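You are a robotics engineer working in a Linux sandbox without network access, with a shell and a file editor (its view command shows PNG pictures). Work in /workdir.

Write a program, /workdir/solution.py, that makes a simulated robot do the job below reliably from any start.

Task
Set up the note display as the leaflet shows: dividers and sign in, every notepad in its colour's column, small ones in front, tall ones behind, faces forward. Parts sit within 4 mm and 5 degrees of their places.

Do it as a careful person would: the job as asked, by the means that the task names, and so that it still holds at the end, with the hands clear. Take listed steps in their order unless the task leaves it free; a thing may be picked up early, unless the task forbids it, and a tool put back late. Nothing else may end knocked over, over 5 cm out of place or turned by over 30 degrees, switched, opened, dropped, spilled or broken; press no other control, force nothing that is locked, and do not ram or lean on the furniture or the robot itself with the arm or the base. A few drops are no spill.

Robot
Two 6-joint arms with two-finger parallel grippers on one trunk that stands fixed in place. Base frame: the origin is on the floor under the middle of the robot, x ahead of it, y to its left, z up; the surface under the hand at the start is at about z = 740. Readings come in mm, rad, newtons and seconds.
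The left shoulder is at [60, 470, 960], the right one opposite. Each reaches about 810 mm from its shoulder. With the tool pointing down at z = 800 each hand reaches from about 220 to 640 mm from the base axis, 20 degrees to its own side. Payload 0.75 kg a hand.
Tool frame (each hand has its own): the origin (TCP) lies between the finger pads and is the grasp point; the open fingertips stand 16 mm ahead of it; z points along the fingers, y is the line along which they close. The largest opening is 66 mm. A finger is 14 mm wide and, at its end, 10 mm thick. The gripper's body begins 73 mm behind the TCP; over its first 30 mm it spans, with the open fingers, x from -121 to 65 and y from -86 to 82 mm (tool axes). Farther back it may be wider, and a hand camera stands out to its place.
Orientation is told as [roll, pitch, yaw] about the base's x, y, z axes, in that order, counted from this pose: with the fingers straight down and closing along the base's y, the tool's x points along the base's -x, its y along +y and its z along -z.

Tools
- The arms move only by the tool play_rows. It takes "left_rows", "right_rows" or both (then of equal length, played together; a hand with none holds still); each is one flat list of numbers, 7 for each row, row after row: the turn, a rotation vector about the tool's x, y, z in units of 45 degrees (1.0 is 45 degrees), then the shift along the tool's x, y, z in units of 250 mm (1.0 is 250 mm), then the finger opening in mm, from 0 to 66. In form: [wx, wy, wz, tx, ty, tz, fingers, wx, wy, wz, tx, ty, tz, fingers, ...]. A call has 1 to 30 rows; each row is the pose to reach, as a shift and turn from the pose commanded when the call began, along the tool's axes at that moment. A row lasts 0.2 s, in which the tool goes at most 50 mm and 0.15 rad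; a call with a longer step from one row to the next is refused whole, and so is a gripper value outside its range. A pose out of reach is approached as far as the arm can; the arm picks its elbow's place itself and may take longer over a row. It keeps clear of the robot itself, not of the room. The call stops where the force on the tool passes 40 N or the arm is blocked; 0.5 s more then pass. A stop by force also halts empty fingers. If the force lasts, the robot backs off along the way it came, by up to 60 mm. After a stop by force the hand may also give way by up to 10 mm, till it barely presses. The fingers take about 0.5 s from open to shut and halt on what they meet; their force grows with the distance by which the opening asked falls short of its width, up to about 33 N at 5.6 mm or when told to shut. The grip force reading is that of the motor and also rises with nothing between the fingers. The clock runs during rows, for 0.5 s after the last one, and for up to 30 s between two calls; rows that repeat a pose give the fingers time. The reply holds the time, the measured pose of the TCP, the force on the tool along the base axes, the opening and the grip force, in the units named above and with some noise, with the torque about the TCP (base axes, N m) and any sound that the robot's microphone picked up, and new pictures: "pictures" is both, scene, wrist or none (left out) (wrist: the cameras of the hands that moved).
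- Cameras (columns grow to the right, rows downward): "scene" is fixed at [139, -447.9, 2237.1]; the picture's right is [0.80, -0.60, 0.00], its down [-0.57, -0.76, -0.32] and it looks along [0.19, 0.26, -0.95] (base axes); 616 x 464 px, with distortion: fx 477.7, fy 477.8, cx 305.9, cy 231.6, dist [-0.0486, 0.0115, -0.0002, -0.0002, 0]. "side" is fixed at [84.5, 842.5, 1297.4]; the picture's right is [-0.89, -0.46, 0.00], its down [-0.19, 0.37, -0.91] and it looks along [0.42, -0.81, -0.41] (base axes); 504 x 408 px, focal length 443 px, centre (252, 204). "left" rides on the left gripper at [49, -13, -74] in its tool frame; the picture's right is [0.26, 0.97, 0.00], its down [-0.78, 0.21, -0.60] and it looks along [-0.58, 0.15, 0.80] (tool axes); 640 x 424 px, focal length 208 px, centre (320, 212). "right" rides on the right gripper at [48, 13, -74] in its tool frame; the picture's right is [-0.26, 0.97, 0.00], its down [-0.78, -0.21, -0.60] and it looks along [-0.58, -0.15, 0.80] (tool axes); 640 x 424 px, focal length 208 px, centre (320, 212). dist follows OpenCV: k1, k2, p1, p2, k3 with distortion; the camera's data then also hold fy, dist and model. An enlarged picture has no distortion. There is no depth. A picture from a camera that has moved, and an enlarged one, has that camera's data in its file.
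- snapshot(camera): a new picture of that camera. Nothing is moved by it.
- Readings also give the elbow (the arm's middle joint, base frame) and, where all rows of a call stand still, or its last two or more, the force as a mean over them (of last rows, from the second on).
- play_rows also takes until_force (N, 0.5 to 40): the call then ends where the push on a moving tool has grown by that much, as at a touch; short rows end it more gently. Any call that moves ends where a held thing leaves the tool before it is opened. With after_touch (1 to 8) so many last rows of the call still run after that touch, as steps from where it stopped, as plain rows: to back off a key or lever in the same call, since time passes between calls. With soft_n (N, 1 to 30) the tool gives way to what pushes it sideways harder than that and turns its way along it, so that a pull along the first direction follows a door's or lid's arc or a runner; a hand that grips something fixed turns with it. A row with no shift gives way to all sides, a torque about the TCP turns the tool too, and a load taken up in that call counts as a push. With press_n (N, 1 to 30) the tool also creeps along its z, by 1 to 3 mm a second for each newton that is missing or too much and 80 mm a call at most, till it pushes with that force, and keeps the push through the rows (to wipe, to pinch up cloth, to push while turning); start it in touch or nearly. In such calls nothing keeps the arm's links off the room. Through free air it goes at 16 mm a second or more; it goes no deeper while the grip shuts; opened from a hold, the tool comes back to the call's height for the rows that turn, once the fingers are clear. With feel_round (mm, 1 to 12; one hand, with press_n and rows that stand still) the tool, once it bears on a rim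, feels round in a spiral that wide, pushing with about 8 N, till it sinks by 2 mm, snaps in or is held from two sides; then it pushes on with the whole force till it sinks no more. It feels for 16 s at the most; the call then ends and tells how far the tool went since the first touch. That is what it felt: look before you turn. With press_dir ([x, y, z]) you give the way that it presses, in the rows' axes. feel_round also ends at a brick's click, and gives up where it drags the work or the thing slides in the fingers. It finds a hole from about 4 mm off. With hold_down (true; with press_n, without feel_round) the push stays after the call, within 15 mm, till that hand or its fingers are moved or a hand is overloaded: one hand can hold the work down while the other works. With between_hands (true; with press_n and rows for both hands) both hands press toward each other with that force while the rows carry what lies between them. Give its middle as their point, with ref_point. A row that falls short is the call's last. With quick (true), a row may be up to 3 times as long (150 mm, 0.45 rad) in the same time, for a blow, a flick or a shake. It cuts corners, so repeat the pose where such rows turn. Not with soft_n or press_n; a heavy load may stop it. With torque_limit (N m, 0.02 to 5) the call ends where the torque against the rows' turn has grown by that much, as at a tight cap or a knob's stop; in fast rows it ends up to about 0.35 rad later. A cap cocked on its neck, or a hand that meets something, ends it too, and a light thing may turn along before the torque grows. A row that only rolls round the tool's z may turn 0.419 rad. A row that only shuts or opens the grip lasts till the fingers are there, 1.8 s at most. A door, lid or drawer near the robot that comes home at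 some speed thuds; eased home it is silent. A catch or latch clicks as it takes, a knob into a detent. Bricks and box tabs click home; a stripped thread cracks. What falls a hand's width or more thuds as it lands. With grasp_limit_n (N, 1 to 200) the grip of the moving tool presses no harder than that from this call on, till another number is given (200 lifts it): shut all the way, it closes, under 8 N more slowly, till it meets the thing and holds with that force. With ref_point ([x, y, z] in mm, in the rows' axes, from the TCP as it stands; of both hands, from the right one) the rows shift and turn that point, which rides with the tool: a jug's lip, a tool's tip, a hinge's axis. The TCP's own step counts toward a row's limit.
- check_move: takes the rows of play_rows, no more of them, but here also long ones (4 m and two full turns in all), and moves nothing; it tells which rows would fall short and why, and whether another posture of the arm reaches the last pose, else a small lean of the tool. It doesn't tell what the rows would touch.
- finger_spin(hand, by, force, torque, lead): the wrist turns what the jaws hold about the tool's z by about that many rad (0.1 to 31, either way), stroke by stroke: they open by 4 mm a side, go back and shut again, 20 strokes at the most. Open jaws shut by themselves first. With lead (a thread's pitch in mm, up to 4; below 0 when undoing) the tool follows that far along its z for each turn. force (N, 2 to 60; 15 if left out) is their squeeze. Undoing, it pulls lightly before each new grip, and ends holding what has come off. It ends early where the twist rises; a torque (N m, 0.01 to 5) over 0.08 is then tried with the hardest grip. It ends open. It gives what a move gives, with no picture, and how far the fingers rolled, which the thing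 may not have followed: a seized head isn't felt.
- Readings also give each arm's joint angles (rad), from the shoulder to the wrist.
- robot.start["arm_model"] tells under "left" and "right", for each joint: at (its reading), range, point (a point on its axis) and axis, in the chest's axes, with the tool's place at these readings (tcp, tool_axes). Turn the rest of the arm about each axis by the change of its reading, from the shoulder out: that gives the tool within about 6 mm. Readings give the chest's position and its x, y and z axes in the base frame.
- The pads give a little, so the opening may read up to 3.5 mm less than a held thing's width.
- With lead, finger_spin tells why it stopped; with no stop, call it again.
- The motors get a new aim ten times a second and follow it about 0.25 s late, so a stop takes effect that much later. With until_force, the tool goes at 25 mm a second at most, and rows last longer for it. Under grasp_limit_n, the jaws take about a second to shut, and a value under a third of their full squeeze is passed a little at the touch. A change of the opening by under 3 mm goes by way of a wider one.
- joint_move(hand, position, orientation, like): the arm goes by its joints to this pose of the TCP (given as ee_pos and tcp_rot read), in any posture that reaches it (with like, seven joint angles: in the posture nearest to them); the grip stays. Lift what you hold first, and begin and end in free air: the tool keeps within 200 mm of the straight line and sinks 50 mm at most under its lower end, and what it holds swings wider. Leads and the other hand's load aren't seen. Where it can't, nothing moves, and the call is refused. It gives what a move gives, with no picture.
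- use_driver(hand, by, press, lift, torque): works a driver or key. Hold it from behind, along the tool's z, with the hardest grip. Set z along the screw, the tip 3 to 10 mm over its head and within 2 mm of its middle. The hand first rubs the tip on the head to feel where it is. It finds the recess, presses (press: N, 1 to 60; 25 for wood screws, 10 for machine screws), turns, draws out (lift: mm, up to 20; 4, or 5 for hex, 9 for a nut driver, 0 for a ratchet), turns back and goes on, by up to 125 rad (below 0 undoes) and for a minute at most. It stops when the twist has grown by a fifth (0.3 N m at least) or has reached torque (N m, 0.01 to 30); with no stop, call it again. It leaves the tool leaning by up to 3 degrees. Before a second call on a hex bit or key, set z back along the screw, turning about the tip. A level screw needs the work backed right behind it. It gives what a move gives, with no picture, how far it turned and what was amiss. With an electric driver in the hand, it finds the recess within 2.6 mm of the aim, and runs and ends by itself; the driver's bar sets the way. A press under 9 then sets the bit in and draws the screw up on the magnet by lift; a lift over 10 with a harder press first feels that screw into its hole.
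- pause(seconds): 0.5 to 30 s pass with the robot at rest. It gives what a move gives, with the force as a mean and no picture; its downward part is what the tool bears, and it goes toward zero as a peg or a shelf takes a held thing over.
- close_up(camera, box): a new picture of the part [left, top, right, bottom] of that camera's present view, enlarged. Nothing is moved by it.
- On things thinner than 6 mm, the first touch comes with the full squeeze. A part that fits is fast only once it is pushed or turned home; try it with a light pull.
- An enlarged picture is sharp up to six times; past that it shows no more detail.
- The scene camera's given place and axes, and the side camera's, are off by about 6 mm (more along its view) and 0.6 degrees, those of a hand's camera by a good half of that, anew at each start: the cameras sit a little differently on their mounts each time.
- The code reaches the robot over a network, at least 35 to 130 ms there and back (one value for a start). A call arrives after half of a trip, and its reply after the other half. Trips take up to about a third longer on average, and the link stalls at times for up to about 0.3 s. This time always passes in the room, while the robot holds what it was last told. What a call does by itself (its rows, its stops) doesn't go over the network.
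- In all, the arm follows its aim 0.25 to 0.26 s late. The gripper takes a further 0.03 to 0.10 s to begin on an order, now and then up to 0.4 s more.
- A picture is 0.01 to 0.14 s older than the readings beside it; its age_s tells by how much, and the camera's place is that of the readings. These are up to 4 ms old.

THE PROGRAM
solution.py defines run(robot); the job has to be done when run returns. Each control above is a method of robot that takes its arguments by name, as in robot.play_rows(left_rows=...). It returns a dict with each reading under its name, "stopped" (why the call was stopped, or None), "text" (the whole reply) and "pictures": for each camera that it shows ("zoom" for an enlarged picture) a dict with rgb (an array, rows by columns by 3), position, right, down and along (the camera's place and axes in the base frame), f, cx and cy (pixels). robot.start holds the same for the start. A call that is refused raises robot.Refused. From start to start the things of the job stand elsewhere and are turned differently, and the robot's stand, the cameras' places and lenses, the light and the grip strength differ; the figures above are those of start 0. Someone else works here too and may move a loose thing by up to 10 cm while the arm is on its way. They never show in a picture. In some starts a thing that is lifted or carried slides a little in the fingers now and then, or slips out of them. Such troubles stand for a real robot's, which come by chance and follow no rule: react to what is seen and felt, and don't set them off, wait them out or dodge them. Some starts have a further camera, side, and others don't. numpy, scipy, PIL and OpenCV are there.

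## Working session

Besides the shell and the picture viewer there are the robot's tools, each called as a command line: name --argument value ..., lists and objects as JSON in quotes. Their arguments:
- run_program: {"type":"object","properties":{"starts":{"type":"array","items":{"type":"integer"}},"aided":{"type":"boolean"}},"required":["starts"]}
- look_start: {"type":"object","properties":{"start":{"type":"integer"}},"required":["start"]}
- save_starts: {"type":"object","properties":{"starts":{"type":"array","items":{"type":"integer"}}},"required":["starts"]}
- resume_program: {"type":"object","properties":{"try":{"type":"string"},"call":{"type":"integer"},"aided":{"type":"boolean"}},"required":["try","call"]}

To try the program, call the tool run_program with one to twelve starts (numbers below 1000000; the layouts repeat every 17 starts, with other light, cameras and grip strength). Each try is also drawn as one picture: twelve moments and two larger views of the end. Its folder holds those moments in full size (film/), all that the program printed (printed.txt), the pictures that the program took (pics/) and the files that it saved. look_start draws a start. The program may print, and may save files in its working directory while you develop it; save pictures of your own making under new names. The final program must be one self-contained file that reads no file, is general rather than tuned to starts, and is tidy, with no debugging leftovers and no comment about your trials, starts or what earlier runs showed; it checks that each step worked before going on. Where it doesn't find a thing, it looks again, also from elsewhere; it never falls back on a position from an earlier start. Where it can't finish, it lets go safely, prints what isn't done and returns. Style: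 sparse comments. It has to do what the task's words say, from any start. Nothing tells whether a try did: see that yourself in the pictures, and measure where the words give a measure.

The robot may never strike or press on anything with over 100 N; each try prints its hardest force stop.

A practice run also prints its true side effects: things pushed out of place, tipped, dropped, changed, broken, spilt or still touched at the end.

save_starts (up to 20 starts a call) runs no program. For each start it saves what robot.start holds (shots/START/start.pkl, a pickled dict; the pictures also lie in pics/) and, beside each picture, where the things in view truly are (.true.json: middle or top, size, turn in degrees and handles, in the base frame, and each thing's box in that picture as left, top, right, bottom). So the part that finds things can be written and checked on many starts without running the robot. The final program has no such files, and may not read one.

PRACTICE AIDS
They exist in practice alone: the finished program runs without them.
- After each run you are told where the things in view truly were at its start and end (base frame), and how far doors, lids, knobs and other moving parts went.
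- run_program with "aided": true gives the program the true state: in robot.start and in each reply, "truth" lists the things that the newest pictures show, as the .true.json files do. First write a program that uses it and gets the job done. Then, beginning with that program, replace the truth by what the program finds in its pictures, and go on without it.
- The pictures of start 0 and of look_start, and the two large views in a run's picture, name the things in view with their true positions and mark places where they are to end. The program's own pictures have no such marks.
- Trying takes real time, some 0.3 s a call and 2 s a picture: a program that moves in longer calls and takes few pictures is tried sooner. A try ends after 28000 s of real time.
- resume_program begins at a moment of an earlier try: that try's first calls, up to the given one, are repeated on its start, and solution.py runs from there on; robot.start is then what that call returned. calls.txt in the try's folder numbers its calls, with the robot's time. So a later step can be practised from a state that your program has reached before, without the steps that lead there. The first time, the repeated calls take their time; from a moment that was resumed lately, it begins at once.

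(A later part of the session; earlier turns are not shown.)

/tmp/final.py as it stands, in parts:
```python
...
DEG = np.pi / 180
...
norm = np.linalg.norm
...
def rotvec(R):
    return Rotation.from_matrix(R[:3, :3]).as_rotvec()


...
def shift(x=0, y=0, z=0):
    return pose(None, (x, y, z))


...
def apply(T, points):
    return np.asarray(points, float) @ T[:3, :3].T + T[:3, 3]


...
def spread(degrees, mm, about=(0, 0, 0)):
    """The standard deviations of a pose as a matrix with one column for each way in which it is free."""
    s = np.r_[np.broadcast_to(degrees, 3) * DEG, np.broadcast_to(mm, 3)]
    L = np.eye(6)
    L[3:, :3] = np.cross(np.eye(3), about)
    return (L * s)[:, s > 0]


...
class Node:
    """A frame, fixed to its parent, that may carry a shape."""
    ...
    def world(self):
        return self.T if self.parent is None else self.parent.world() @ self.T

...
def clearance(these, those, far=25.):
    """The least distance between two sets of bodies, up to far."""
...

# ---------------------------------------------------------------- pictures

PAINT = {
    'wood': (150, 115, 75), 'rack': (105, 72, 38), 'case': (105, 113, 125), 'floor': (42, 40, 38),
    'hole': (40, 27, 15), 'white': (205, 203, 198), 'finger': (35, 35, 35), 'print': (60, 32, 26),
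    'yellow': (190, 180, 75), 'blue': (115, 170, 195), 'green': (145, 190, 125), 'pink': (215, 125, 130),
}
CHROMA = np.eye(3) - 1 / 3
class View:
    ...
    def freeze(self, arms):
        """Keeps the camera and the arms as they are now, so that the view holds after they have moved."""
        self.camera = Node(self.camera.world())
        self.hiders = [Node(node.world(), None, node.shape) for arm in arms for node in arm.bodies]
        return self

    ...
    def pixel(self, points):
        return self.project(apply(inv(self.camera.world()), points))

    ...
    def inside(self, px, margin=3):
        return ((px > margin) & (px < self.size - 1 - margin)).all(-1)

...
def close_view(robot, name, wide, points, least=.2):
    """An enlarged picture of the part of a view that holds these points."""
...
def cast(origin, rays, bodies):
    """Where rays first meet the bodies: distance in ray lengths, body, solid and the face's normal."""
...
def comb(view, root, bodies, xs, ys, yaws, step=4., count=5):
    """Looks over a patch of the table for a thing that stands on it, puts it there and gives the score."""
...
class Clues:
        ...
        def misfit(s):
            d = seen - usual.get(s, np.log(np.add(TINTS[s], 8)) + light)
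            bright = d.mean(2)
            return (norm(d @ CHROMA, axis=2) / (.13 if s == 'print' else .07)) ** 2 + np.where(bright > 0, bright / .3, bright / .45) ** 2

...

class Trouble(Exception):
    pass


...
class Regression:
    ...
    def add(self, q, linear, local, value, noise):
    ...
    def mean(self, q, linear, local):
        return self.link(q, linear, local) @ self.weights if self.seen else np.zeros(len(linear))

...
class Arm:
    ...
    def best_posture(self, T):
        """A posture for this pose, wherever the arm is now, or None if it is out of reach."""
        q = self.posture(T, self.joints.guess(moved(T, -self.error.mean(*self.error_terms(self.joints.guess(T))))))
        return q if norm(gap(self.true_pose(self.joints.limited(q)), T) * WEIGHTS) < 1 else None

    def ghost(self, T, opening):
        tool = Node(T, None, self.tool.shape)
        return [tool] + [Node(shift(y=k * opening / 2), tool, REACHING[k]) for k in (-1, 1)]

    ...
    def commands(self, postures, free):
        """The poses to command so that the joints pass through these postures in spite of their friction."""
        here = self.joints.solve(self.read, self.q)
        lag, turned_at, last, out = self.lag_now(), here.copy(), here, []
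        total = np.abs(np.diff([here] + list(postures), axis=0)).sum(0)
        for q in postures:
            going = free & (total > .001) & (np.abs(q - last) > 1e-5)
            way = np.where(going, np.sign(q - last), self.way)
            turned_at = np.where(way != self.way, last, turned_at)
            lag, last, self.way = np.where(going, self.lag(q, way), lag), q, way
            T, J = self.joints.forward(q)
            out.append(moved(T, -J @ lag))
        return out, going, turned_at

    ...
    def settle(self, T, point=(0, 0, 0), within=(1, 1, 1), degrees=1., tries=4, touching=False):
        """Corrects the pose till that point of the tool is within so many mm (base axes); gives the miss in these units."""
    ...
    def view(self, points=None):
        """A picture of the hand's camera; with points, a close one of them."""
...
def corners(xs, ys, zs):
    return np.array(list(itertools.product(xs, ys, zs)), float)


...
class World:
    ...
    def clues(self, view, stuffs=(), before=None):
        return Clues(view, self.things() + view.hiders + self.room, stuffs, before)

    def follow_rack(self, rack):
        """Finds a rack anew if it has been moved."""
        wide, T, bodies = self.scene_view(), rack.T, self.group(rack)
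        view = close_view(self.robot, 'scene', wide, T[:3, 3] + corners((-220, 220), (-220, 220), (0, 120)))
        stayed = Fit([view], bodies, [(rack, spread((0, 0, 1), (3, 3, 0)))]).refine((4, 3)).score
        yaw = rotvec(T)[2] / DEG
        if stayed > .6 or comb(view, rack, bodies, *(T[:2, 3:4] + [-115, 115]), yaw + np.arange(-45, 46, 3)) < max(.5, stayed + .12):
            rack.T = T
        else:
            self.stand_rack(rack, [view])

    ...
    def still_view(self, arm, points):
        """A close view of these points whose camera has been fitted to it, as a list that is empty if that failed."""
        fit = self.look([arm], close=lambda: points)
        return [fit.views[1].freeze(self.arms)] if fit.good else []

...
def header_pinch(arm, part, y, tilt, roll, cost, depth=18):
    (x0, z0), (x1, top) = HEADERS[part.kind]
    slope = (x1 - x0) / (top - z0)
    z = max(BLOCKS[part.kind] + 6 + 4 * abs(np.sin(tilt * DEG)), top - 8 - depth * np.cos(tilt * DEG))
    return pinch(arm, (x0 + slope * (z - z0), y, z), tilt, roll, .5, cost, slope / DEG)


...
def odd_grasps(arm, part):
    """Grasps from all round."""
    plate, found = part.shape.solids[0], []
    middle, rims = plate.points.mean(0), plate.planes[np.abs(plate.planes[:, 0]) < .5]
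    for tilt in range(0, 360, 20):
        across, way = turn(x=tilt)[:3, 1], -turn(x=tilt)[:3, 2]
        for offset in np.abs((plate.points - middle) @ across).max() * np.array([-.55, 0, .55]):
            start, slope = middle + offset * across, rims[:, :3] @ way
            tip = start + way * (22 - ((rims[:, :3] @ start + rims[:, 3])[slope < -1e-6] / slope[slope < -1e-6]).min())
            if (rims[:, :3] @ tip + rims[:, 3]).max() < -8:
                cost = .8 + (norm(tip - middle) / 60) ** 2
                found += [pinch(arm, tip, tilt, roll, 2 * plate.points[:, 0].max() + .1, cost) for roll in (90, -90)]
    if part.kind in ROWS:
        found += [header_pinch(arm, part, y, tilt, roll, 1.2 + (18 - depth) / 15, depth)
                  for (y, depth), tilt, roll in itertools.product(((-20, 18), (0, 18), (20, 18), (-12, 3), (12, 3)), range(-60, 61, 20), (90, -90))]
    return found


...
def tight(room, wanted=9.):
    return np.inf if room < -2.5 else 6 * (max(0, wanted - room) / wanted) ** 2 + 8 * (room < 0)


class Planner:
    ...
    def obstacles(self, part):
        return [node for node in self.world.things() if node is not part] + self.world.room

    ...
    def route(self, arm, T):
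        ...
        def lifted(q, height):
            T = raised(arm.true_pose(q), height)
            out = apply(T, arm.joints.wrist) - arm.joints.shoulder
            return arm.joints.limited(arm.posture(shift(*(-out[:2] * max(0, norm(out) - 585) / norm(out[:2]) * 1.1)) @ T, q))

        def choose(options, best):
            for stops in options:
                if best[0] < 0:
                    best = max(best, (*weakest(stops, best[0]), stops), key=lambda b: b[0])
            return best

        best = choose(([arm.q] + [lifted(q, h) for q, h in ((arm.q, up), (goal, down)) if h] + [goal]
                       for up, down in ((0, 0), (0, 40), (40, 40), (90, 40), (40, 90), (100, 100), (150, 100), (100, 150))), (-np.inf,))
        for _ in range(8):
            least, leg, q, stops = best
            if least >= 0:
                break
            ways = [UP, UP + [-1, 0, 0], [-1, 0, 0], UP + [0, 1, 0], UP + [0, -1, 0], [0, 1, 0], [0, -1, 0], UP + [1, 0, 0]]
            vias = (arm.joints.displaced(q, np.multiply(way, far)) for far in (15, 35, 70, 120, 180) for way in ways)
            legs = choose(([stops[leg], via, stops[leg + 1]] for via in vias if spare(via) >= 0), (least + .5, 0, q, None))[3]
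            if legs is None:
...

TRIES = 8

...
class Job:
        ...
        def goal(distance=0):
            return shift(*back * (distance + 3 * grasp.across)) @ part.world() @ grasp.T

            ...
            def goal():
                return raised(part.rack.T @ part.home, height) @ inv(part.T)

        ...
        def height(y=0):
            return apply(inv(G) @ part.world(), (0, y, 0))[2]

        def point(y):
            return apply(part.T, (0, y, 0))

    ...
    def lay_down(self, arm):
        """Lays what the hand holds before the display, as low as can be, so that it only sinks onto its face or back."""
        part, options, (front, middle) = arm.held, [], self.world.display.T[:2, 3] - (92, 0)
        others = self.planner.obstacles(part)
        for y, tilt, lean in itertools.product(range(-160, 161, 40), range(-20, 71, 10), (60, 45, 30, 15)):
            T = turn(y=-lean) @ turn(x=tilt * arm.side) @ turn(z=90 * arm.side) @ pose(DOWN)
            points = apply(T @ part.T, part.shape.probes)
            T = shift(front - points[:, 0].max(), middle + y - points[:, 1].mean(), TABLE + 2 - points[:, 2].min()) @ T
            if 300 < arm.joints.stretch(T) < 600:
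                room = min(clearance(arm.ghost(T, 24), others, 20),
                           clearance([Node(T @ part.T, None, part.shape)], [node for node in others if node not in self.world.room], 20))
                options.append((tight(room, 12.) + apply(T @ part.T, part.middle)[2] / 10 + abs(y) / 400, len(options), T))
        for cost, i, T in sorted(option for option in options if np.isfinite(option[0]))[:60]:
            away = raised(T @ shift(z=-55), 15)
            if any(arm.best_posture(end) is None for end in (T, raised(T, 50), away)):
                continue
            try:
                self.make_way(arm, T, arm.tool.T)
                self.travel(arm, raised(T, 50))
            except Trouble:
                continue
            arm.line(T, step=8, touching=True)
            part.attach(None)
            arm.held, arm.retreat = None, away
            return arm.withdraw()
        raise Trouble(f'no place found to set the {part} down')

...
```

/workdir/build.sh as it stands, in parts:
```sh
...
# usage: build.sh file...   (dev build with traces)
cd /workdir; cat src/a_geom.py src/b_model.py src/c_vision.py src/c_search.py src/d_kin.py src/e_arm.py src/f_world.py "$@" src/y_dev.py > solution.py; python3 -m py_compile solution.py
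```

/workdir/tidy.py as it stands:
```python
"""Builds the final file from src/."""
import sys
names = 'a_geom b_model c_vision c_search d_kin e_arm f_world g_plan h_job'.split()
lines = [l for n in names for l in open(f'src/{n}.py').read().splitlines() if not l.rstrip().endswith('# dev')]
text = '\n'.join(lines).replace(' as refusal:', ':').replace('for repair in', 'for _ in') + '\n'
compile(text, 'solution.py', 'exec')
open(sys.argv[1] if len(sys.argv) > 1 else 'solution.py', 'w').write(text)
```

```bash
cd /workdir; awk 'length>130{print FILENAME": "FNR": "length}' /tmp/final.py | wc -l; for f in src/[a-h]_*.py; do case $f in *param*) continue;; esac; awk 'length>130 && !/# dev$/{print FILENAME":"FNR":"$0}' $f; done
```

```text
23
src/c_search.py:21:        depth, body, solid, normal = (np.concatenate(a) for a in zip(*(cast(eye, r, bodies) for r in np.array_split(self.rays, 8))))
src/c_search.py:31:            return (norm(d @ CHROMA, axis=2) / (.13 if s == 'print' else .07)) ** 2 + np.where(bright > 0, bright / .3, bright / .45) ** 2
src/c_search.py:43:        self.maps = np.array([np.where(blind, 0, np.clip((ground - np.minimum(misfit(s), 16)) / 6, -1, 1)) for s in stuffs], np.float32)
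src/c_search.py:51:        strong = cv2.morphologyEx(((self.maps.max(0) > .6) & (self.depth < 1e4)).astype(np.uint8), cv2.MORPH_OPEN, np.ones((2, 2)))
src/c_search.py:82:        """For these turns and places of the middle: the clues that the part covers, less what speaks against it, and its area in view."""
src/c_search.py:118:        for keep, degrees, mm in ((240, 14, 9), (160, 10, 7), (100, 7, 5), (60, 5, 3.5), (40, 4, 2.5), (30, 3, 2), (24, 2, 1.5), (20, 1.5, 1)):
src/c_search.py:121:            steps = rng.normal(size=(len(which), 6)) * (np.arange(len(which)) % each > 0)[:, None] * rng.uniform(.2, 1, (len(which), 1))
src/c_vision.py:66:                self._gaps[k, 1:-1, 1:-1] = cv2.convertScaleAbs(np.minimum(cv2.distanceTransform(blank, cv2.DIST_L2, 3), 64), alpha=4, beta=-.4)
src/c_vision.py:146:        paint = np.log([PAINT.get(n, (np.nan,) * 3) for n in names]).reshape(-1, 3)[which] + .3 * (np.clip(normal[:, 2:], -.5, 1) - 1)
src/f_world.py:49:    rated = sorted((-(seen * meant[list(p)]).sum() / (norm(seen) * norm(meant) + 1e-9), p) for p in itertools.permutations(range(4)))
src/f_world.py:71:        return [node for node in [self.display] + self.racks + self.parts if not node.missing and not (node.parent or node).missing]
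src/f_world.py:143:        return [close_view(self.robot, 'scene', wide, apply(self.display.T, corners((-260, 170), (y - 210, y + 210), (0, 100)))).freeze(self.arms)
src/f_world.py:155:        if stayed > .6 or comb(view, rack, bodies, *(T[:2, 3:4] + [-115, 115]), yaw + np.arange(-45, 46, 3)) < max(.5, stayed + .12):
src/f_world.py:241:                spots = np.vstack([corners((-3, -1), range(-32, 33, 4), [top]), corners([-4.7], range(-32, 33, 8), range(25, int(top), 5))])
src/g_plan.py:65:                  for (y, depth), tilt, roll in itertools.product(((-20, 18), (0, 18), (20, 18), (-12, 3), (12, 3)), range(-60, 61, 20), (90, -90))]
src/g_plan.py:127:                 if abs(way @ T[:3, 1]) < .1 and way @ back > .4 and arm.best_posture(shift(*way * 60) @ T) is not None else -9 for way in ways]
src/g_plan.py:299:                       for up, down in ((0, 0), (0, 40), (40, 40), (90, 40), (40, 90), (100, 100), (150, 100), (100, 150))), (-np.inf,))
src/h_job.py:24:            (first, -3, 50, (1.5, .3, 2.5)), (58.8, -3, 10, (1.5, .5, 3)), (38.9, -3, -30, (1.5, .5, 3)), (last, 0, -60, (.6, .5, 3)))]
src/h_job.py:79:        for doubt, region, starts, enough in ((usual, close, [before], .66), (spread((5, 1.5, 1.5), (.7, 7, 8), grip), close, [before], .66),
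src/h_job.py:201:                        arm.settle(goal(height(y), way_down @ offset), point(y), np.add(within, (2, .5, 9)), 1.5, 2, touching=True)
src/h_job.py:314:                    clues = [world.clues(view, outline.stuffs, before) for view, before in [(view, None) for view in views] + overview
src/h_job.py:364:                           clearance([Node(T @ part.T, None, part.shape)], [node for node in others if node not in self.world.room], 20))
src/h_job.py:415:            views += world.still_view(arm, apply(world.display.T, corners((-60, 80), (20 * arm.side, -180 * arm.side), (30, 240))))
```

```bash
cd /workdir; cat src/c_search.py src/d_kin.py
```

```text
# ---------------------------------------------------------------- looking for a part that fell

TINTS = {
    'wood': (167, 132, 92), 'rack': (106, 79, 50), 'case': (94, 98, 102), 'floor': (42, 40, 38), 'hole': (71, 56, 34),
    'white': (189, 177, 160), 'print': (78, 54, 50), 'yellow': (158, 142, 70), 'blue': (102, 127, 136), 'green': (131, 141, 95),
    'pink': (174, 110, 103),
}


class Clues:
    """For a view, where the known bodies don't account for its colours and those of a lost part do."""
    STEP = 3

    def __init__(self, view, bodies, stuffs=(), before=None):
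        self.view = view
        xs, ys = (np.arange(1, n, self.STEP) for n in view.size)
        px = np.stack(np.meshgrid(xs, ys), 2)
        eye, self.rays = view.camera.world()[:3, 3], view.rays(px.reshape(-1, 2))
        depth, body, solid, normal = (np.concatenate(a) for a in zip(*(cast(eye, r, bodies) for r in np.array_split(self.rays, 8))))
        self.depth, known = depth.reshape(px.shape[:2]), stuff_at(bodies, body, solid).reshape(px.shape[:2])
        seen = self.seen = np.log(cv2.blur(view.image, (2, 2))[px[..., 1], px[..., 0]] + 8)
        usual = {s: np.median(seen[known == s], 0) for s in TINTS if (known == s).sum() > 40}
        casts = [usual[s] - np.log(np.add(TINTS[s], 8)) for s in usual if s not in ('hole', 'floor', 'print')]
        light = np.median(casts, 0) if casts else 0

        def misfit(s):
            d = seen - usual.get(s, np.log(np.add(TINTS[s], 8)) + light)
            bright = d.mean(2)
            return (norm(d @ CHROMA, axis=2) / (.13 if s == 'print' else .07)) ** 2 + np.where(bright > 0, bright / .3, bright / .45) ** 2

        def near(mask):
            return cv2.dilate(mask.astype(np.uint8), np.ones((3, 3))) > 0

        ground = np.min([np.where(near(known == s), misfit(s), 16) for s in TINTS], 0)
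        blind = near(~np.isin(known, list(TINTS)))
        if before is not None:
            same, d = ~near(np.abs(np.minimum(self.depth, 1e4) - np.minimum(before.depth, 1e4)) > 3), seen - before.seen
            d -= np.median(d[same], 0)
            changed = (norm(d @ CHROMA, axis=2) / .05) ** 2 + np.where(d.mean(2) > 0, d.mean(2) / .08, d.mean(2) / .35) ** 2
            ground, blind = np.where(same, np.minimum(changed, 16), ground), blind & ~same
        self.maps = np.array([np.where(blind, 0, np.clip((ground - np.minimum(misfit(s), 16)) / 6, -1, 1)) for s in stuffs], np.float32)

    def scale(self, point):
        """Cells for each mm at this point."""
        return self.view.f / self.STEP / max(apply(inv(self.view.camera.world()), point)[2], 60)

    def spots(self):
        """The area of each patch of the part's colours, and a point on what lies behind it."""
        strong = cv2.morphologyEx(((self.maps.max(0) > .6) & (self.depth < 1e4)).astype(np.uint8), cv2.MORPH_OPEN, np.ones((2, 2)))
        area = strong * np.minimum(self.depth * self.STEP / self.view.f, 10) ** 2
        patches = (cv2.connectedComponents(cv2.dilate(strong, np.ones((3, 3))))[1] * strong).ravel()
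        eye, areas = self.view.camera.world()[:3, 3], np.bincount(patches, area.ravel())
        return [(areas[k], eye + self.rays[patches == k].mean(0) * np.median(self.depth.ravel()[patches == k]))
                for k in np.flatnonzero(areas > 150)]


class Outline:
    """Points on a part's faces, with their areas as vectors and their stuffs, to lay over the clues."""

    def __init__(self, part):
        self.part, points, areas, names = part, [], [], []
        for solid in part.shape.solids:
            for plane in solid.planes:
                face = solid.points[np.abs(solid.points @ plane[:3] + plane[3]) < 1e-4]
                frame = np.linalg.svd(face - face.mean(0))[2][:2]
                flat = (face - face.mean(0)) @ frame.T
                size = np.ptp(flat, axis=0)
                cells = np.ceil(size / 11)
                grid = np.array(list(itertools.product(*((np.arange(n) + .5) / n for n in cells)))) * size + flat.min(0)
                for p in grid @ frame + face.mean(0):
                    depths = [(s.planes @ np.r_[p + .05 * plane[:3], 1]).max() for s in part.shape.solids]
                    if min(depths) > 0 and (solid.planes @ np.r_[p, 1]).max() < .01 and size.min() > 1:
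                        points.append(p - part.middle)
                        areas.append(plane[:3] * np.prod(size / cells))
                        names.append(part.colour if solid.stuff == 'paper' else solid.stuff)
        self.points, self.areas = np.array(points, np.float32), np.array(areas, np.float32)
        self.stuffs, self.kinds = np.unique(names, return_inverse=True)

    def rate(self, clues, R, places, blur, every=1):
        """For these turns and places of the middle: the clues that the part covers, less what speaks against it, and its area in view."""
        R, points, total, seen = R.astype(np.float32), self.points[::every], 0, 0
        for clue in clues:
            C = clue.view.camera.world().astype(np.float32)
            M = (C[:3, :3].T @ R).transpose(0, 2, 1)
            local = points @ M + ((places - C[:3, 3]) @ C[:3, :3]).astype(np.float32)[:, None]
            x, y = (np.clip(a / clue.STEP + 1, 0, n + 1).astype(np.int32)
                    for a, n in zip(np.moveaxis(clue.view.project(local), 2, 0), clue.depth.shape[::-1]))
            shown = np.maximum(0, -np.einsum('nki,nki->nk', self.areas[::every] @ M, local)) / norm(local, axis=2)
            shown *= local[..., 2] < np.pad(clue.depth, 1)[y, x] + blur
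            maps = np.array([np.pad(cv2.GaussianBlur(m, (0, 0), blur * clue.scale(places.mean(0))), 1) for m in clue.maps])
            total, seen = total + (shown * maps[self.kinds[::every], y, x]).sum(1), seen + shown.sum(1)
        return total * every, seen * every

    def cover(self, clues):
        """How well the part, as it lies now, suits the clues, from -1 to 1."""
        W = self.part.world()
        total, seen = self.rate(clues, W[None, :3, :3], apply(W, [self.part.middle]), 1.2)
        return total[0] / (seen[0] + 300 * len(clues))

    def poses(self, clues, bodies, near, count=5):
        """The poses about this point that suit the clues best without cutting into the bodies."""
        rng, reach = np.random.default_rng(0), np.arange(-198, 200, 4.)
        depth = cast(np.r_[near[:2], TABLE + 1e5], corners(reach, reach, [-1e5]) / 1e5, bodies)[0]
        relief = cv2.erode(TABLE + np.maximum(1e5 - depth, 0).reshape(len(reach), -1), np.ones((3, 3)))

        def rate(turns, places, blur, every):
            R = turns.as_matrix()
            p = self.points[::2 * every] @ R.transpose(0, 2, 1).astype(np.float32) + places[:, None].astype(np.float32)
            x, y = (np.clip((p[..., i] - near[i] + 200) / 4, 0, len(reach) - 1).astype(np.int32) for i in (0, 1))
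            sunk = np.clip((relief[x, y] - p[..., 2]) / blur - .5, 0, 8)
            return self.rate(clues, R, places, blur, every)[0] - 200 * sunk.max(1) - 3000 * sunk.mean(1)

        turns = Rotation.random(30000, random_state=0)
        places = near + rng.normal(size=(len(turns), 3)) * 22 + 15 * UP
        order = np.argsort(-rate(turns, places, 7, 3))
        for keep, degrees, mm in ((240, 14, 9), (160, 10, 7), (100, 7, 5), (60, 5, 3.5), (40, 4, 2.5), (30, 3, 2), (24, 2, 1.5), (20, 1.5, 1)):
            each = 6000 // keep
            which = np.repeat(order[:keep], each)
            steps = rng.normal(size=(len(which), 6)) * (np.arange(len(which)) % each > 0)[:, None] * rng.uniform(.2, 1, (len(which), 1))
            turns, places = Rotation.from_rotvec(steps[:, :3] * degrees * DEG) * turns[which], places[which] + steps[:, 3:] * mm
            rating = rate(turns, places, max(mm / 2, 1.2), 2 if mm > 4 else 1)
            order = rating.reshape(keep, each).argmax(1) + each * np.arange(keep)
            order = order[np.argsort(-rating[order])]
        kept = []
        for i in order:
            T = pose(turns[i].as_matrix(), places[i]) @ shift(*-self.part.middle)
            if len(kept) < count and all(norm(gap(T, other) * WEIGHTS) > 25 for other in kept):
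                kept.append(T)
        return kept

# ---------------------------------------------------------------- the arms' joints

DOWN = np.diag([-1., 1., -1.])
JOINTS = [0, 1, 3, 4, 5, 6]
FRICTION = np.array([3, 0, 0, 3, 4, 4]) / 1000
SAG = np.array([0, 47, 23, 70, 0, 0]) / 1000
MARGINS = np.array([[.1, -.1], [.1, -.1], [.4, -.1], [.1, -.1], [.1, -.1], [.1, -.1]])
SCATTER = np.array([1.2, 2, 2, 1.5, 1.5, 1.5]) / 1000


def tool_pose(reading, hand):
    return pose(Rotation.from_euler('xyz', reading[hand + '_tcp_rot']).as_matrix() @ DOWN, reading[hand + '_ee_pos'])


def nearest_turn(M):
    u, _, v = np.linalg.svd(M)
    return u @ v


def camera_pose(picture):
    return pose(nearest_turn(np.array([picture[k] for k in ('right', 'down', 'along')]).T), picture['position'])


class Joints:
    def __init__(self, start, hand):
        model, self.side = start['arm_model'][hand], 1 if hand == 'right' else -1
        self.at, self.range, self.axis, point = (np.array(model[k], float)[JOINTS] for k in ('at', 'range', 'axis', 'point'))
        chest = pose(nearest_turn(np.array(start['chest axes']).T), start['chest position'])
        self.point = apply(chest, point)
        self.axis = self.axis @ chest[:3, :3].T / norm(self.axis, axis=1, keepdims=True)
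        self.tool = chest @ pose(nearest_turn(np.array(model['tool_axes']).T), model['tcp'])
        self.shoulder = self.point[1]
        self.wrist = apply(inv(self.tool), self.point[4])
        self.upper, self.fore = np.diff(self.chain(np.zeros(6))[2][[1, 2, 4]], axis=0)

    def chain(self, q):
        R, p, axes, points = np.eye(3), np.zeros(3), [], []
        for angle, axis, point in zip(q - self.at, self.axis, self.point):
            axes.append(R @ axis)
            points.append(R @ point + p)
            R = R @ rot(axis * angle)
            p = points[-1] - R @ point
        return pose(R, p) @ self.tool, np.array(axes), np.array(points)

    def forward(self, q):
        """The tool's pose, and its turn and shift (base axes) for each joint."""
        T, axes, points = self.chain(q)
        return T, np.c_[axes, np.cross(axes, T[:3, 3] - points)].T

    def links(self, q):
        """The frames of the upper arm and the forearm."""
        T, axes, points = self.chain(q)
        return [aimed(points[b] - points[a], axes[1], points[a]) for a, b in ((1, 2), (2, 4))]

    def guess(self, T):
        """The posture for this pose, in closed form, with the elbow up and the forearm least twisted."""
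        out, a, b = apply(T, self.wrist) - self.shoulder, norm(self.upper), norm(self.fore)
        d, crook = min(norm(out), a + b - 1), np.arctan2(self.upper[0], self.upper[2])
        heading, bend = np.arctan2(out[1], out[0]), np.arccos((d * d - a * a - b * b) / (2 * a * b))
        lean = np.arctan2(norm(out[:2]), out[2]) - np.arctan2(b * np.sin(bend), a + b * np.cos(bend))
        R = (rot(heading * UP) @ rot([0, lean + bend, 0])).T @ T[:3, :3]
        k = -1 if R[0, 2] < -.2 * abs(R[1, 2]) else 1
        return np.array([self.side * heading, lean - crook, bend + crook, self.side * np.arctan2(k * R[1, 2], k * R[0, 2]),
                         k * np.arccos(np.clip(R[2, 2], -1, 1)), self.side * np.arctan2(k * R[2, 1], -k * R[2, 0])])

    def solve(self, T, q):
        for _ in range(40):
            now, J = self.forward(q)
            miss = gap(now, T)
            if norm(miss * WEIGHTS) < .003:
                break
            J = J * WEIGHTS[:, None]
            step = np.linalg.solve(J.T @ J + 4 * np.eye(6), J.T @ (miss * WEIGHTS))
            q = q + step / max(1, np.abs(step).max() / .3)
        return q

    def displaced(self, q, by):
        """This posture with the wrist shifted, as far as the arm reaches, and the wrist's joints left as they are."""
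        T = self.forward(q)[0]
        return self.limited(np.r_[(q + self.guess(shift(*by) @ T) - self.guess(T))[:3], q[3:]])

    def limited(self, q):
        return np.clip(q, *(self.range + MARGINS).T)

    def stretch(self, T):
        return norm(apply(T, self.wrist) - self.shoulder)


WEIGHTS = np.array([200, 200, 200, 1, 1, 1.])


def gap(A, B):
    """The turn and shift from one pose to another, in base axes."""
    return np.r_[rotvec(B[:3, :3] @ A[:3, :3].T), B[:3, 3] - A[:3, 3]]


def moved(T, by):
    return pose(rot(by[:3]) @ T[:3, :3], T[:3, 3] + by[3:])
```

```bash
cd /workdir; cp /tmp/final.py /tmp/final_before.py; python3 - <<'E'
def sub(p, pairs):
    s=open(p).read()
    for a,b in pairs:
        assert s.count(a)==1,(p,a,s.count(a))
        s=s.replace(a,b)
    open(p,'w').write(s)
sub('src/c_search.py',[
("        depth, body, solid, normal = (np.concatenate(a) for a in zip(*(cast(eye, r, bodies) for r in np.array_split(self.rays, 8))))",
 "        batches = [cast(eye, rays, bodies) for rays in np.array_split(self.rays, 8)]\n        depth, body, solid, normal = (np.concatenate(a) for a in zip(*batches))"),
("            bright = d.mean(2)\n            return (norm(d @ CHROMA, axis=2) / (.13 if s == 'print' else .07)) ** 2 + np.where(bright > 0, bright / .3, bright / .45) ** 2",
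 "            bright, tint = d.mean(2), norm(d @ CHROMA, axis=2)\n            return (tint / (.13 if s == 'print' else .07)) ** 2 + np.where(bright > 0, bright / .3, bright / .45) ** 2"),
("        self.maps = np.array([np.where(blind, 0, np.clip((ground - np.minimum(misfit(s), 16)) / 6, -1, 1)) for s in stuffs], np.float32)",
 "        self.maps = np.array([np.where(blind, 0, np.clip((ground - np.minimum(misfit(s), 16)) / 6, -1, 1))\n                              for s in stuffs], np.float32)"),
("        strong = cv2.morphologyEx(((self.maps.max(0) > .6) & (self.depth < 1e4)).astype(np.uint8), cv2.MORPH_OPEN, np.ones((2, 2)))",
 "        strong = (self.maps.max(0) > .6) & (self.depth < 1e4)\n        strong = cv2.morphologyEx(strong.astype(np.uint8), cv2.MORPH_OPEN, np.ones((2, 2)))"),
('"""For these turns and places of the middle: the clues that the part covers, less what speaks against it, and its area in view."""',
 '"""For these turns and places: the clues that the part covers, less what speaks against it, and its area in view."""'),
("        for keep, degrees, mm in ((240, 14, 9), (160, 10, 7), (100, 7, 5), (60, 5, 3.5), (40, 4, 2.5), (30, 3, 2), (24, 2, 1.5), (20, 1.5, 1)):",
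 "        for keep, degrees, mm in ((240, 14, 9), (160, 10, 7), (100, 7, 5), (60, 5, 3.5),\n                                  (40, 4, 2.5), (30, 3, 2), (24, 2, 1.5), (20, 1.5, 1)):"),
("            steps = rng.normal(size=(len(which), 6)) * (np.arange(len(which)) % each > 0)[:, None] * rng.uniform(.2, 1, (len(which), 1))",
 "            steps = rng.normal(size=(len(which), 6)) * rng.uniform(.2, 1, (len(which), 1))\n            steps[::each] = 0"),
("                kept.append(T)\n        return kept\n", "                kept.append(T)\n        return kept\n\n"),
])
sub('src/c_vision.py',[
("                self._gaps[k, 1:-1, 1:-1] = cv2.convertScaleAbs(np.minimum(cv2.distanceTransform(blank, cv2.DIST_L2, 3), 64), alpha=4, beta=-.4)",
 "                distance = np.minimum(cv2.distanceTransform(blank, cv2.DIST_L2, 3), 64)\n                self._gaps[k, 1:-1, 1:-1] = cv2.convertScaleAbs(distance, alpha=4, beta=-.4)"),
("        paint = np.log([PAINT.get(n, (np.nan,) * 3) for n in names]).reshape(-1, 3)[which] + .3 * (np.clip(normal[:, 2:], -.5, 1) - 1)",
 "        shade = .3 * (np.clip(normal[:, 2:], -.5, 1) - 1)\n        paint = np.log([PAINT.get(n, (np.nan,) * 3) for n in names]).reshape(-1, 3)[which] + shade"),
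("\n# ---------------------------------------------------------------- pictures","\n\n# ---------------------------------------------------------------- pictures"),
])
sub('src/f_world.py',[
("    rated = sorted((-(seen * meant[list(p)]).sum() / (norm(seen) * norm(meant) + 1e-9), p) for p in itertools.permutations(range(4)))",
 "    rated = sorted((-(seen * meant[list(p)]).sum() / (norm(seen) * norm(meant) + 1e-9), p)\n                   for p in itertools.permutations(range(4)))"),
("        return [node for node in [self.display] + self.racks + self.parts if not node.missing and not (node.parent or node).missing]",
 "        nodes = [self.display] + self.racks + self.parts\n        return [node for node in nodes if not node.missing and not (node.parent or node).missing]"),
("        return [close_view(self.robot, 'scene', wide, apply(self.display.T, corners((-260, 170), (y - 210, y + 210), (0, 100)))).freeze(self.arms)\n                for y in (-360, 0, 380)]",
 "        patches = [apply(self.display.T, corners((-260, 170), (y - 210, y + 210), (0, 100))) for y in (-360, 0, 380)]\n        return [close_view(self.robot, 'scene', wide, patch).freeze(self.arms) for patch in patches]"),
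("        yaw = rotvec(T)[2] / DEG\n        if stayed > .6 or comb(view, rack, bodies, *(T[:2, 3:4] + [-115, 115]), yaw + np.arange(-45, 46, 3)) < max(.5, stayed + .12):",
 "        yaws = rotvec(T)[2] / DEG + np.arange(-45, 46, 3)\n        if stayed > .6 or comb(view, rack, bodies, *(T[:2, 3:4] + [-115, 115]), yaws) < max(.5, stayed + .12):"),
("                spots = np.vstack([corners((-3, -1), range(-32, 33, 4), [top]), corners([-4.7], range(-32, 33, 8), range(25, int(top), 5))])",
 "                spots = np.vstack([corners((-3, -1), range(-32, 33, 4), [top]),\n                                   corners([-4.7], range(-32, 33, 8), range(25, int(top), 5))])"),
])
sub('src/g_plan.py',[
("        found += [header_pinch(arm, part, y, tilt, roll, 1.2 + (18 - depth) / 15, depth)\n                  for (y, depth), tilt, roll in itertools.product(((-20, 18), (0, 18), (20, 18), (-12, 3), (12, 3)), range(-60, 61, 20), (90, -90))]",
 "        spots = (-20, 18), (0, 18), (20, 18), (-12, 3), (12, 3)\n        found += [header_pinch(arm, part, y, tilt, roll, 1.2 + (18 - depth) / 15, depth)\n                  for (y, depth), tilt, roll in itertools.product(spots, range(-60, 61, 20), (90, -90))]"),
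("                 if abs(way @ T[:3, 1]) < .1 and way @ back > .4 and arm.best_posture(shift(*way * 60) @ T) is not None else -9 for way in ways]",
 "                 if abs(way @ T[:3, 1]) < .1 and way @ back > .4 and arm.best_posture(shift(*way * 60) @ T) is not None else -9\n                 for way in ways]"),
("        best = choose(([arm.q] + [lifted(q, h) for q, h in ((arm.q, up), (goal, down)) if h] + [goal]\n                       for up, down in ((0, 0), (0, 40), (40, 40), (90, 40), (40, 90), (100, 100), (150, 100), (100, 150))), (-np.inf,))",
 "        lifts = (0, 0), (0, 40), (40, 40), (90, 40), (40, 90), (100, 100), (150, 100), (100, 150)\n        best = choose(([arm.q] + [lifted(q, h) for q, h in ((arm.q, up), (goal, down)) if h] + [goal]\n                       for up, down in lifts), (-np.inf,))"),
])
sub('src/h_job.py',[
("            (first, -3, 50, (1.5, .3, 2.5)), (58.8, -3, 10, (1.5, .5, 3)), (38.9, -3, -30, (1.5, .5, 3)), (last, 0, -60, (.6, .5, 3)))]",
 "            (first, -3, 50, (1.5, .3, 2.5)), (58.8, -3, 10, (1.5, .5, 3)),\n            (38.9, -3, -30, (1.5, .5, 3)), (last, 0, -60, (.6, .5, 3)))]"),
("((usual, close, [before], .66), (spread((5, 1.5, 1.5), (.7, 7, 8), grip), close, [before], .66),",
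 "((usual, close, [before], .66),\n                                              (spread((5, 1.5, 1.5), (.7, 7, 8), grip), close, [before], .66),"),
("                        arm.settle(goal(height(y), way_down @ offset), point(y), np.add(within, (2, .5, 9)), 1.5, 2, touching=True)",
 "                        roughly = np.add(within, (2, .5, 9))\n                        arm.settle(goal(height(y), way_down @ offset), point(y), roughly, 1.5, 2, touching=True)"),
("                    clues = [world.clues(view, outline.stuffs, before) for view, before in [(view, None) for view in views] + overview\n                             if view.inside(view.pixel(point), 30)]",
 "                    pairs = [(view, None) for view in views] + overview\n                    clues = [world.clues(view, outline.stuffs, before) for view, before in pairs\n                             if view.inside(view.pixel(point), 30)]"),
("        others = self.planner.obstacles(part)\n", "        others = self.planner.obstacles(part)\n        things = [node for node in others if node not in self.world.room]\n"),
("                room = min(clearance(arm.ghost(T, 24), others, 20),\n                           clearance([Node(T @ part.T, None, part.shape)], [node for node in others if node not in self.world.room], 20))",
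 "                room = min(clearance(arm.ghost(T, 24), others), clearance([Node(T @ part.T, None, part.shape)], things))"),
("            views += world.still_view(arm, apply(world.display.T, corners((-60, 80), (20 * arm.side, -180 * arm.side), (30, 240))))",
 "            half = corners((-60, 80), (20 * arm.side, -180 * arm.side), (30, 240))\n            views += world.still_view(arm, apply(world.display.T, half))"),
("        options.append((tight(room, 12.) + apply(T @ part.T, part.middle)[2] / 10 + abs(y) / 400, len(options), T))","        options.append((tight(room, 12.) + apply(T @ part.T, part.middle)[2] / 10 + abs(y) / 400, len(options), T))"),
("            lag, turned_at","            lag, turned_at") if False else ("TRIES = 8","TRIES = 8"),
])
sub('src/e_arm.py',[("class Trouble(Exception):\n    pass","# ---------------------------------------------------------------- moving the arms\n\nclass Trouble(Exception):\n    \"\"\"A step did not work.\"\"\"")])
E
python3 tidy.py; python3 chk.py solution.py; awk 'length>130' solution.py | wc -l; wc -l solution.py; grep -n -B3 -A2 "^# ---" solution.py | cut -c1-90 | head -70; grep -n "#" solution.py | grep -v "# ---"; grep -n -i "trace\|TRUTH\|truth\|open(\|pickle\|start " solution.py | cut -c1-140
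```

```text
unused globals {'pad_shape', 'run'}
unused methods {'__str__'}
unread attrs set()
0
2223 solution.py
12-from scipy.spatial import ConvexHull
13-from scipy.spatial.transform import Rotation
14-
15:# ---------------------------------------------------------------- poses
16-
17-DEG = np.pi / 180
--
91-    return shift(z=height) @ T
92-
93-
94:# ---------------------------------------------------------------- solids
95-
96-class Solid:
--
177-    return far
178-
179-
180:# ---------------------------------------------------------------- the things
181-# A part's frame: origin in the middle of its lower edge, x through it (its face looks
182-
--
259-        ((37, 63), (side * 13 - 10, side * 13 + 10), (-87, -61)))])
260-
261-
262:# ---------------------------------------------------------------- pictures
263-
264-PAINT = {
--
625-    return score
626-
627-
628:# ---------------------------------------------------------------- looking for a part 
629-
630-TINTS = {
--
761-        return kept
762-
763-
764:# ---------------------------------------------------------------- the arms' joints
765-
766-DOWN = np.diag([-1., 1., -1.])
--
862-
863-
864-
865:# ---------------------------------------------------------------- moving the arms
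866-
867-class Trouble(Exception):
--
1147-        return close_view(self.robot, self.hand, self.wide, points)
1148-
1149-
1150:# ---------------------------------------------------------------- the table and what
1151-
1152-class Part(Node):
--
1465-        return match_colours(samples)
1466-
1467-
1468:# ---------------------------------------------------------------- choosing the grasp
1469-
1470-class Grasp:
--
1778-        return arm.swing(*best[3][1:])
1779-
1780-
1781:# ---------------------------------------------------------------- the job
1782-
1783-TRIES = 8
181:# A part's frame: origin in the middle of its lower edge, x through it (its face looks along -x), z up.
187:# The top of the paper, and x and z of the header card's lower and upper edge.
190:# The heights above its place at which a part's lower edge meets the first and the last rim on its way down.
192:# The turns that leave a part's main plate as it is.
196:# The sides of the display on which the racks are looked for: ranges of x and y from its middle, and turns.
243:# What a finger touches with is thicker at the tip than what the camera sees of it.
248:# The table top, the wall and the leaflet, in the display's frame.
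1045:                # A row that falls short ends the call, and leaves the command unknown.
1524:            tip = start + way * (22 - ((rims[:, :3] @ start + rims[:, 3])[slope < -1e-6] / slope[slope < -1e-6]).min())
1691:        """Where shut fingers start to push a leaning pad's upper edge toward its foot, and how far they go."""
```

```bash
cd /workdir; sed -i "s/^compile(text/import re; text = re.sub(r'\\\\n{4,}', '\\\\n\\\\n\\\\n', text)\ncompile(text/" tidy.py; python3 tidy.py; cat chk.py | head -30; python3 chk.py solution.py x; python3 -m pyflakes solution.py 2>&1 | head; sed -n 858,870p solution.py; cp solution.py final_v1.py; md5sum solution.py
```

```text
"""undefined names check"""
import ast,sys,builtins,symtable
src=open(sys.argv[1] if len(sys.argv)>1 else 'solution.py').read(); top=symtable.symtable(src,'s','exec')
G={s.get_name() for s in top.get_symbols() if s.is_assigned() or s.is_imported() or s.is_namespace()}|set(dir(builtins)); used=set()
def walk(t):
    for s in t.get_symbols():
        if s.is_referenced() and (s.is_global() or t is top):
            used.add(s.get_name())
            if s.get_name() not in G: print('undefined',s.get_name(),'in',t.get_name())
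        if t.get_type()=='function' and s.is_local() and not s.is_referenced() and not s.is_parameter() and len(sys.argv)>2 and not any(s.get_name() in c.get_identifiers() for c in t.get_children()): print('unused local',t.get_name(),s.get_name())
    for c in t.get_children(): walk(c)
walk(top); print('unused globals',G-set(dir(builtins))-used)
tree=ast.parse(src); A={n.attr for n in ast.walk(tree) if isinstance(n,ast.Attribute) and isinstance(n.ctx,ast.Load)}
print('unused methods',{f.name for c in ast.walk(tree) if isinstance(c,ast.ClassDef) for f in c.body if isinstance(f,ast.FunctionDef)}-A)
print('unread attrs',{n.attr for n in ast.walk(tree) if isinstance(n,ast.Attribute) and isinstance(n.ctx,ast.Store)}-A)
unused local __init__ most
unused local __init__ L
unused local guesses step
unused local share wanted
unused local search rating
unused local spread_of L
unused local best_fit rating
unused local __init__ eye
unused local __init__ normal
unused local __init__ misfit
unused local spots eye
unused local nearest_turn _
unused local links T
unused local links axes
unused local links points
unused local solve _
unused local __init__ _
unused local posture _
unused local nudge cost
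unused local table_views wide
unused local find_rack score
unused local locate rated
unused local locate best
unused local locate centre
unused local rated marks
unused local genexpr T
unused local name_colours depth
unused local name_colours normal
unused local name_colours rating
unused local odd_grasps cost
unused local putting i
unused local meeting i
unused local chain _
unused local post i
unused local route _
unused local genexpr _
unused local look_at_held y
unused local look_at_held axis
unused local close_in _
unused local seek_rack yaws
unused local seek weight
unused local lay_down cost
unused local lay_down i
unused globals {'pad_shape', 'run'}
unused methods {'__str__'}
unread attrs set()
python3.13: No module named pyflakes


def moved(T, by):
    return pose(rot(by[:3]) @ T[:3, :3], T[:3, 3] + by[3:])


# ---------------------------------------------------------------- moving the arms

class Trouble(Exception):
    """A step did not work."""


class Lost(Trouble):
c879f1d249f0d0ecf7b92aa80b12b10c  solution.py
```

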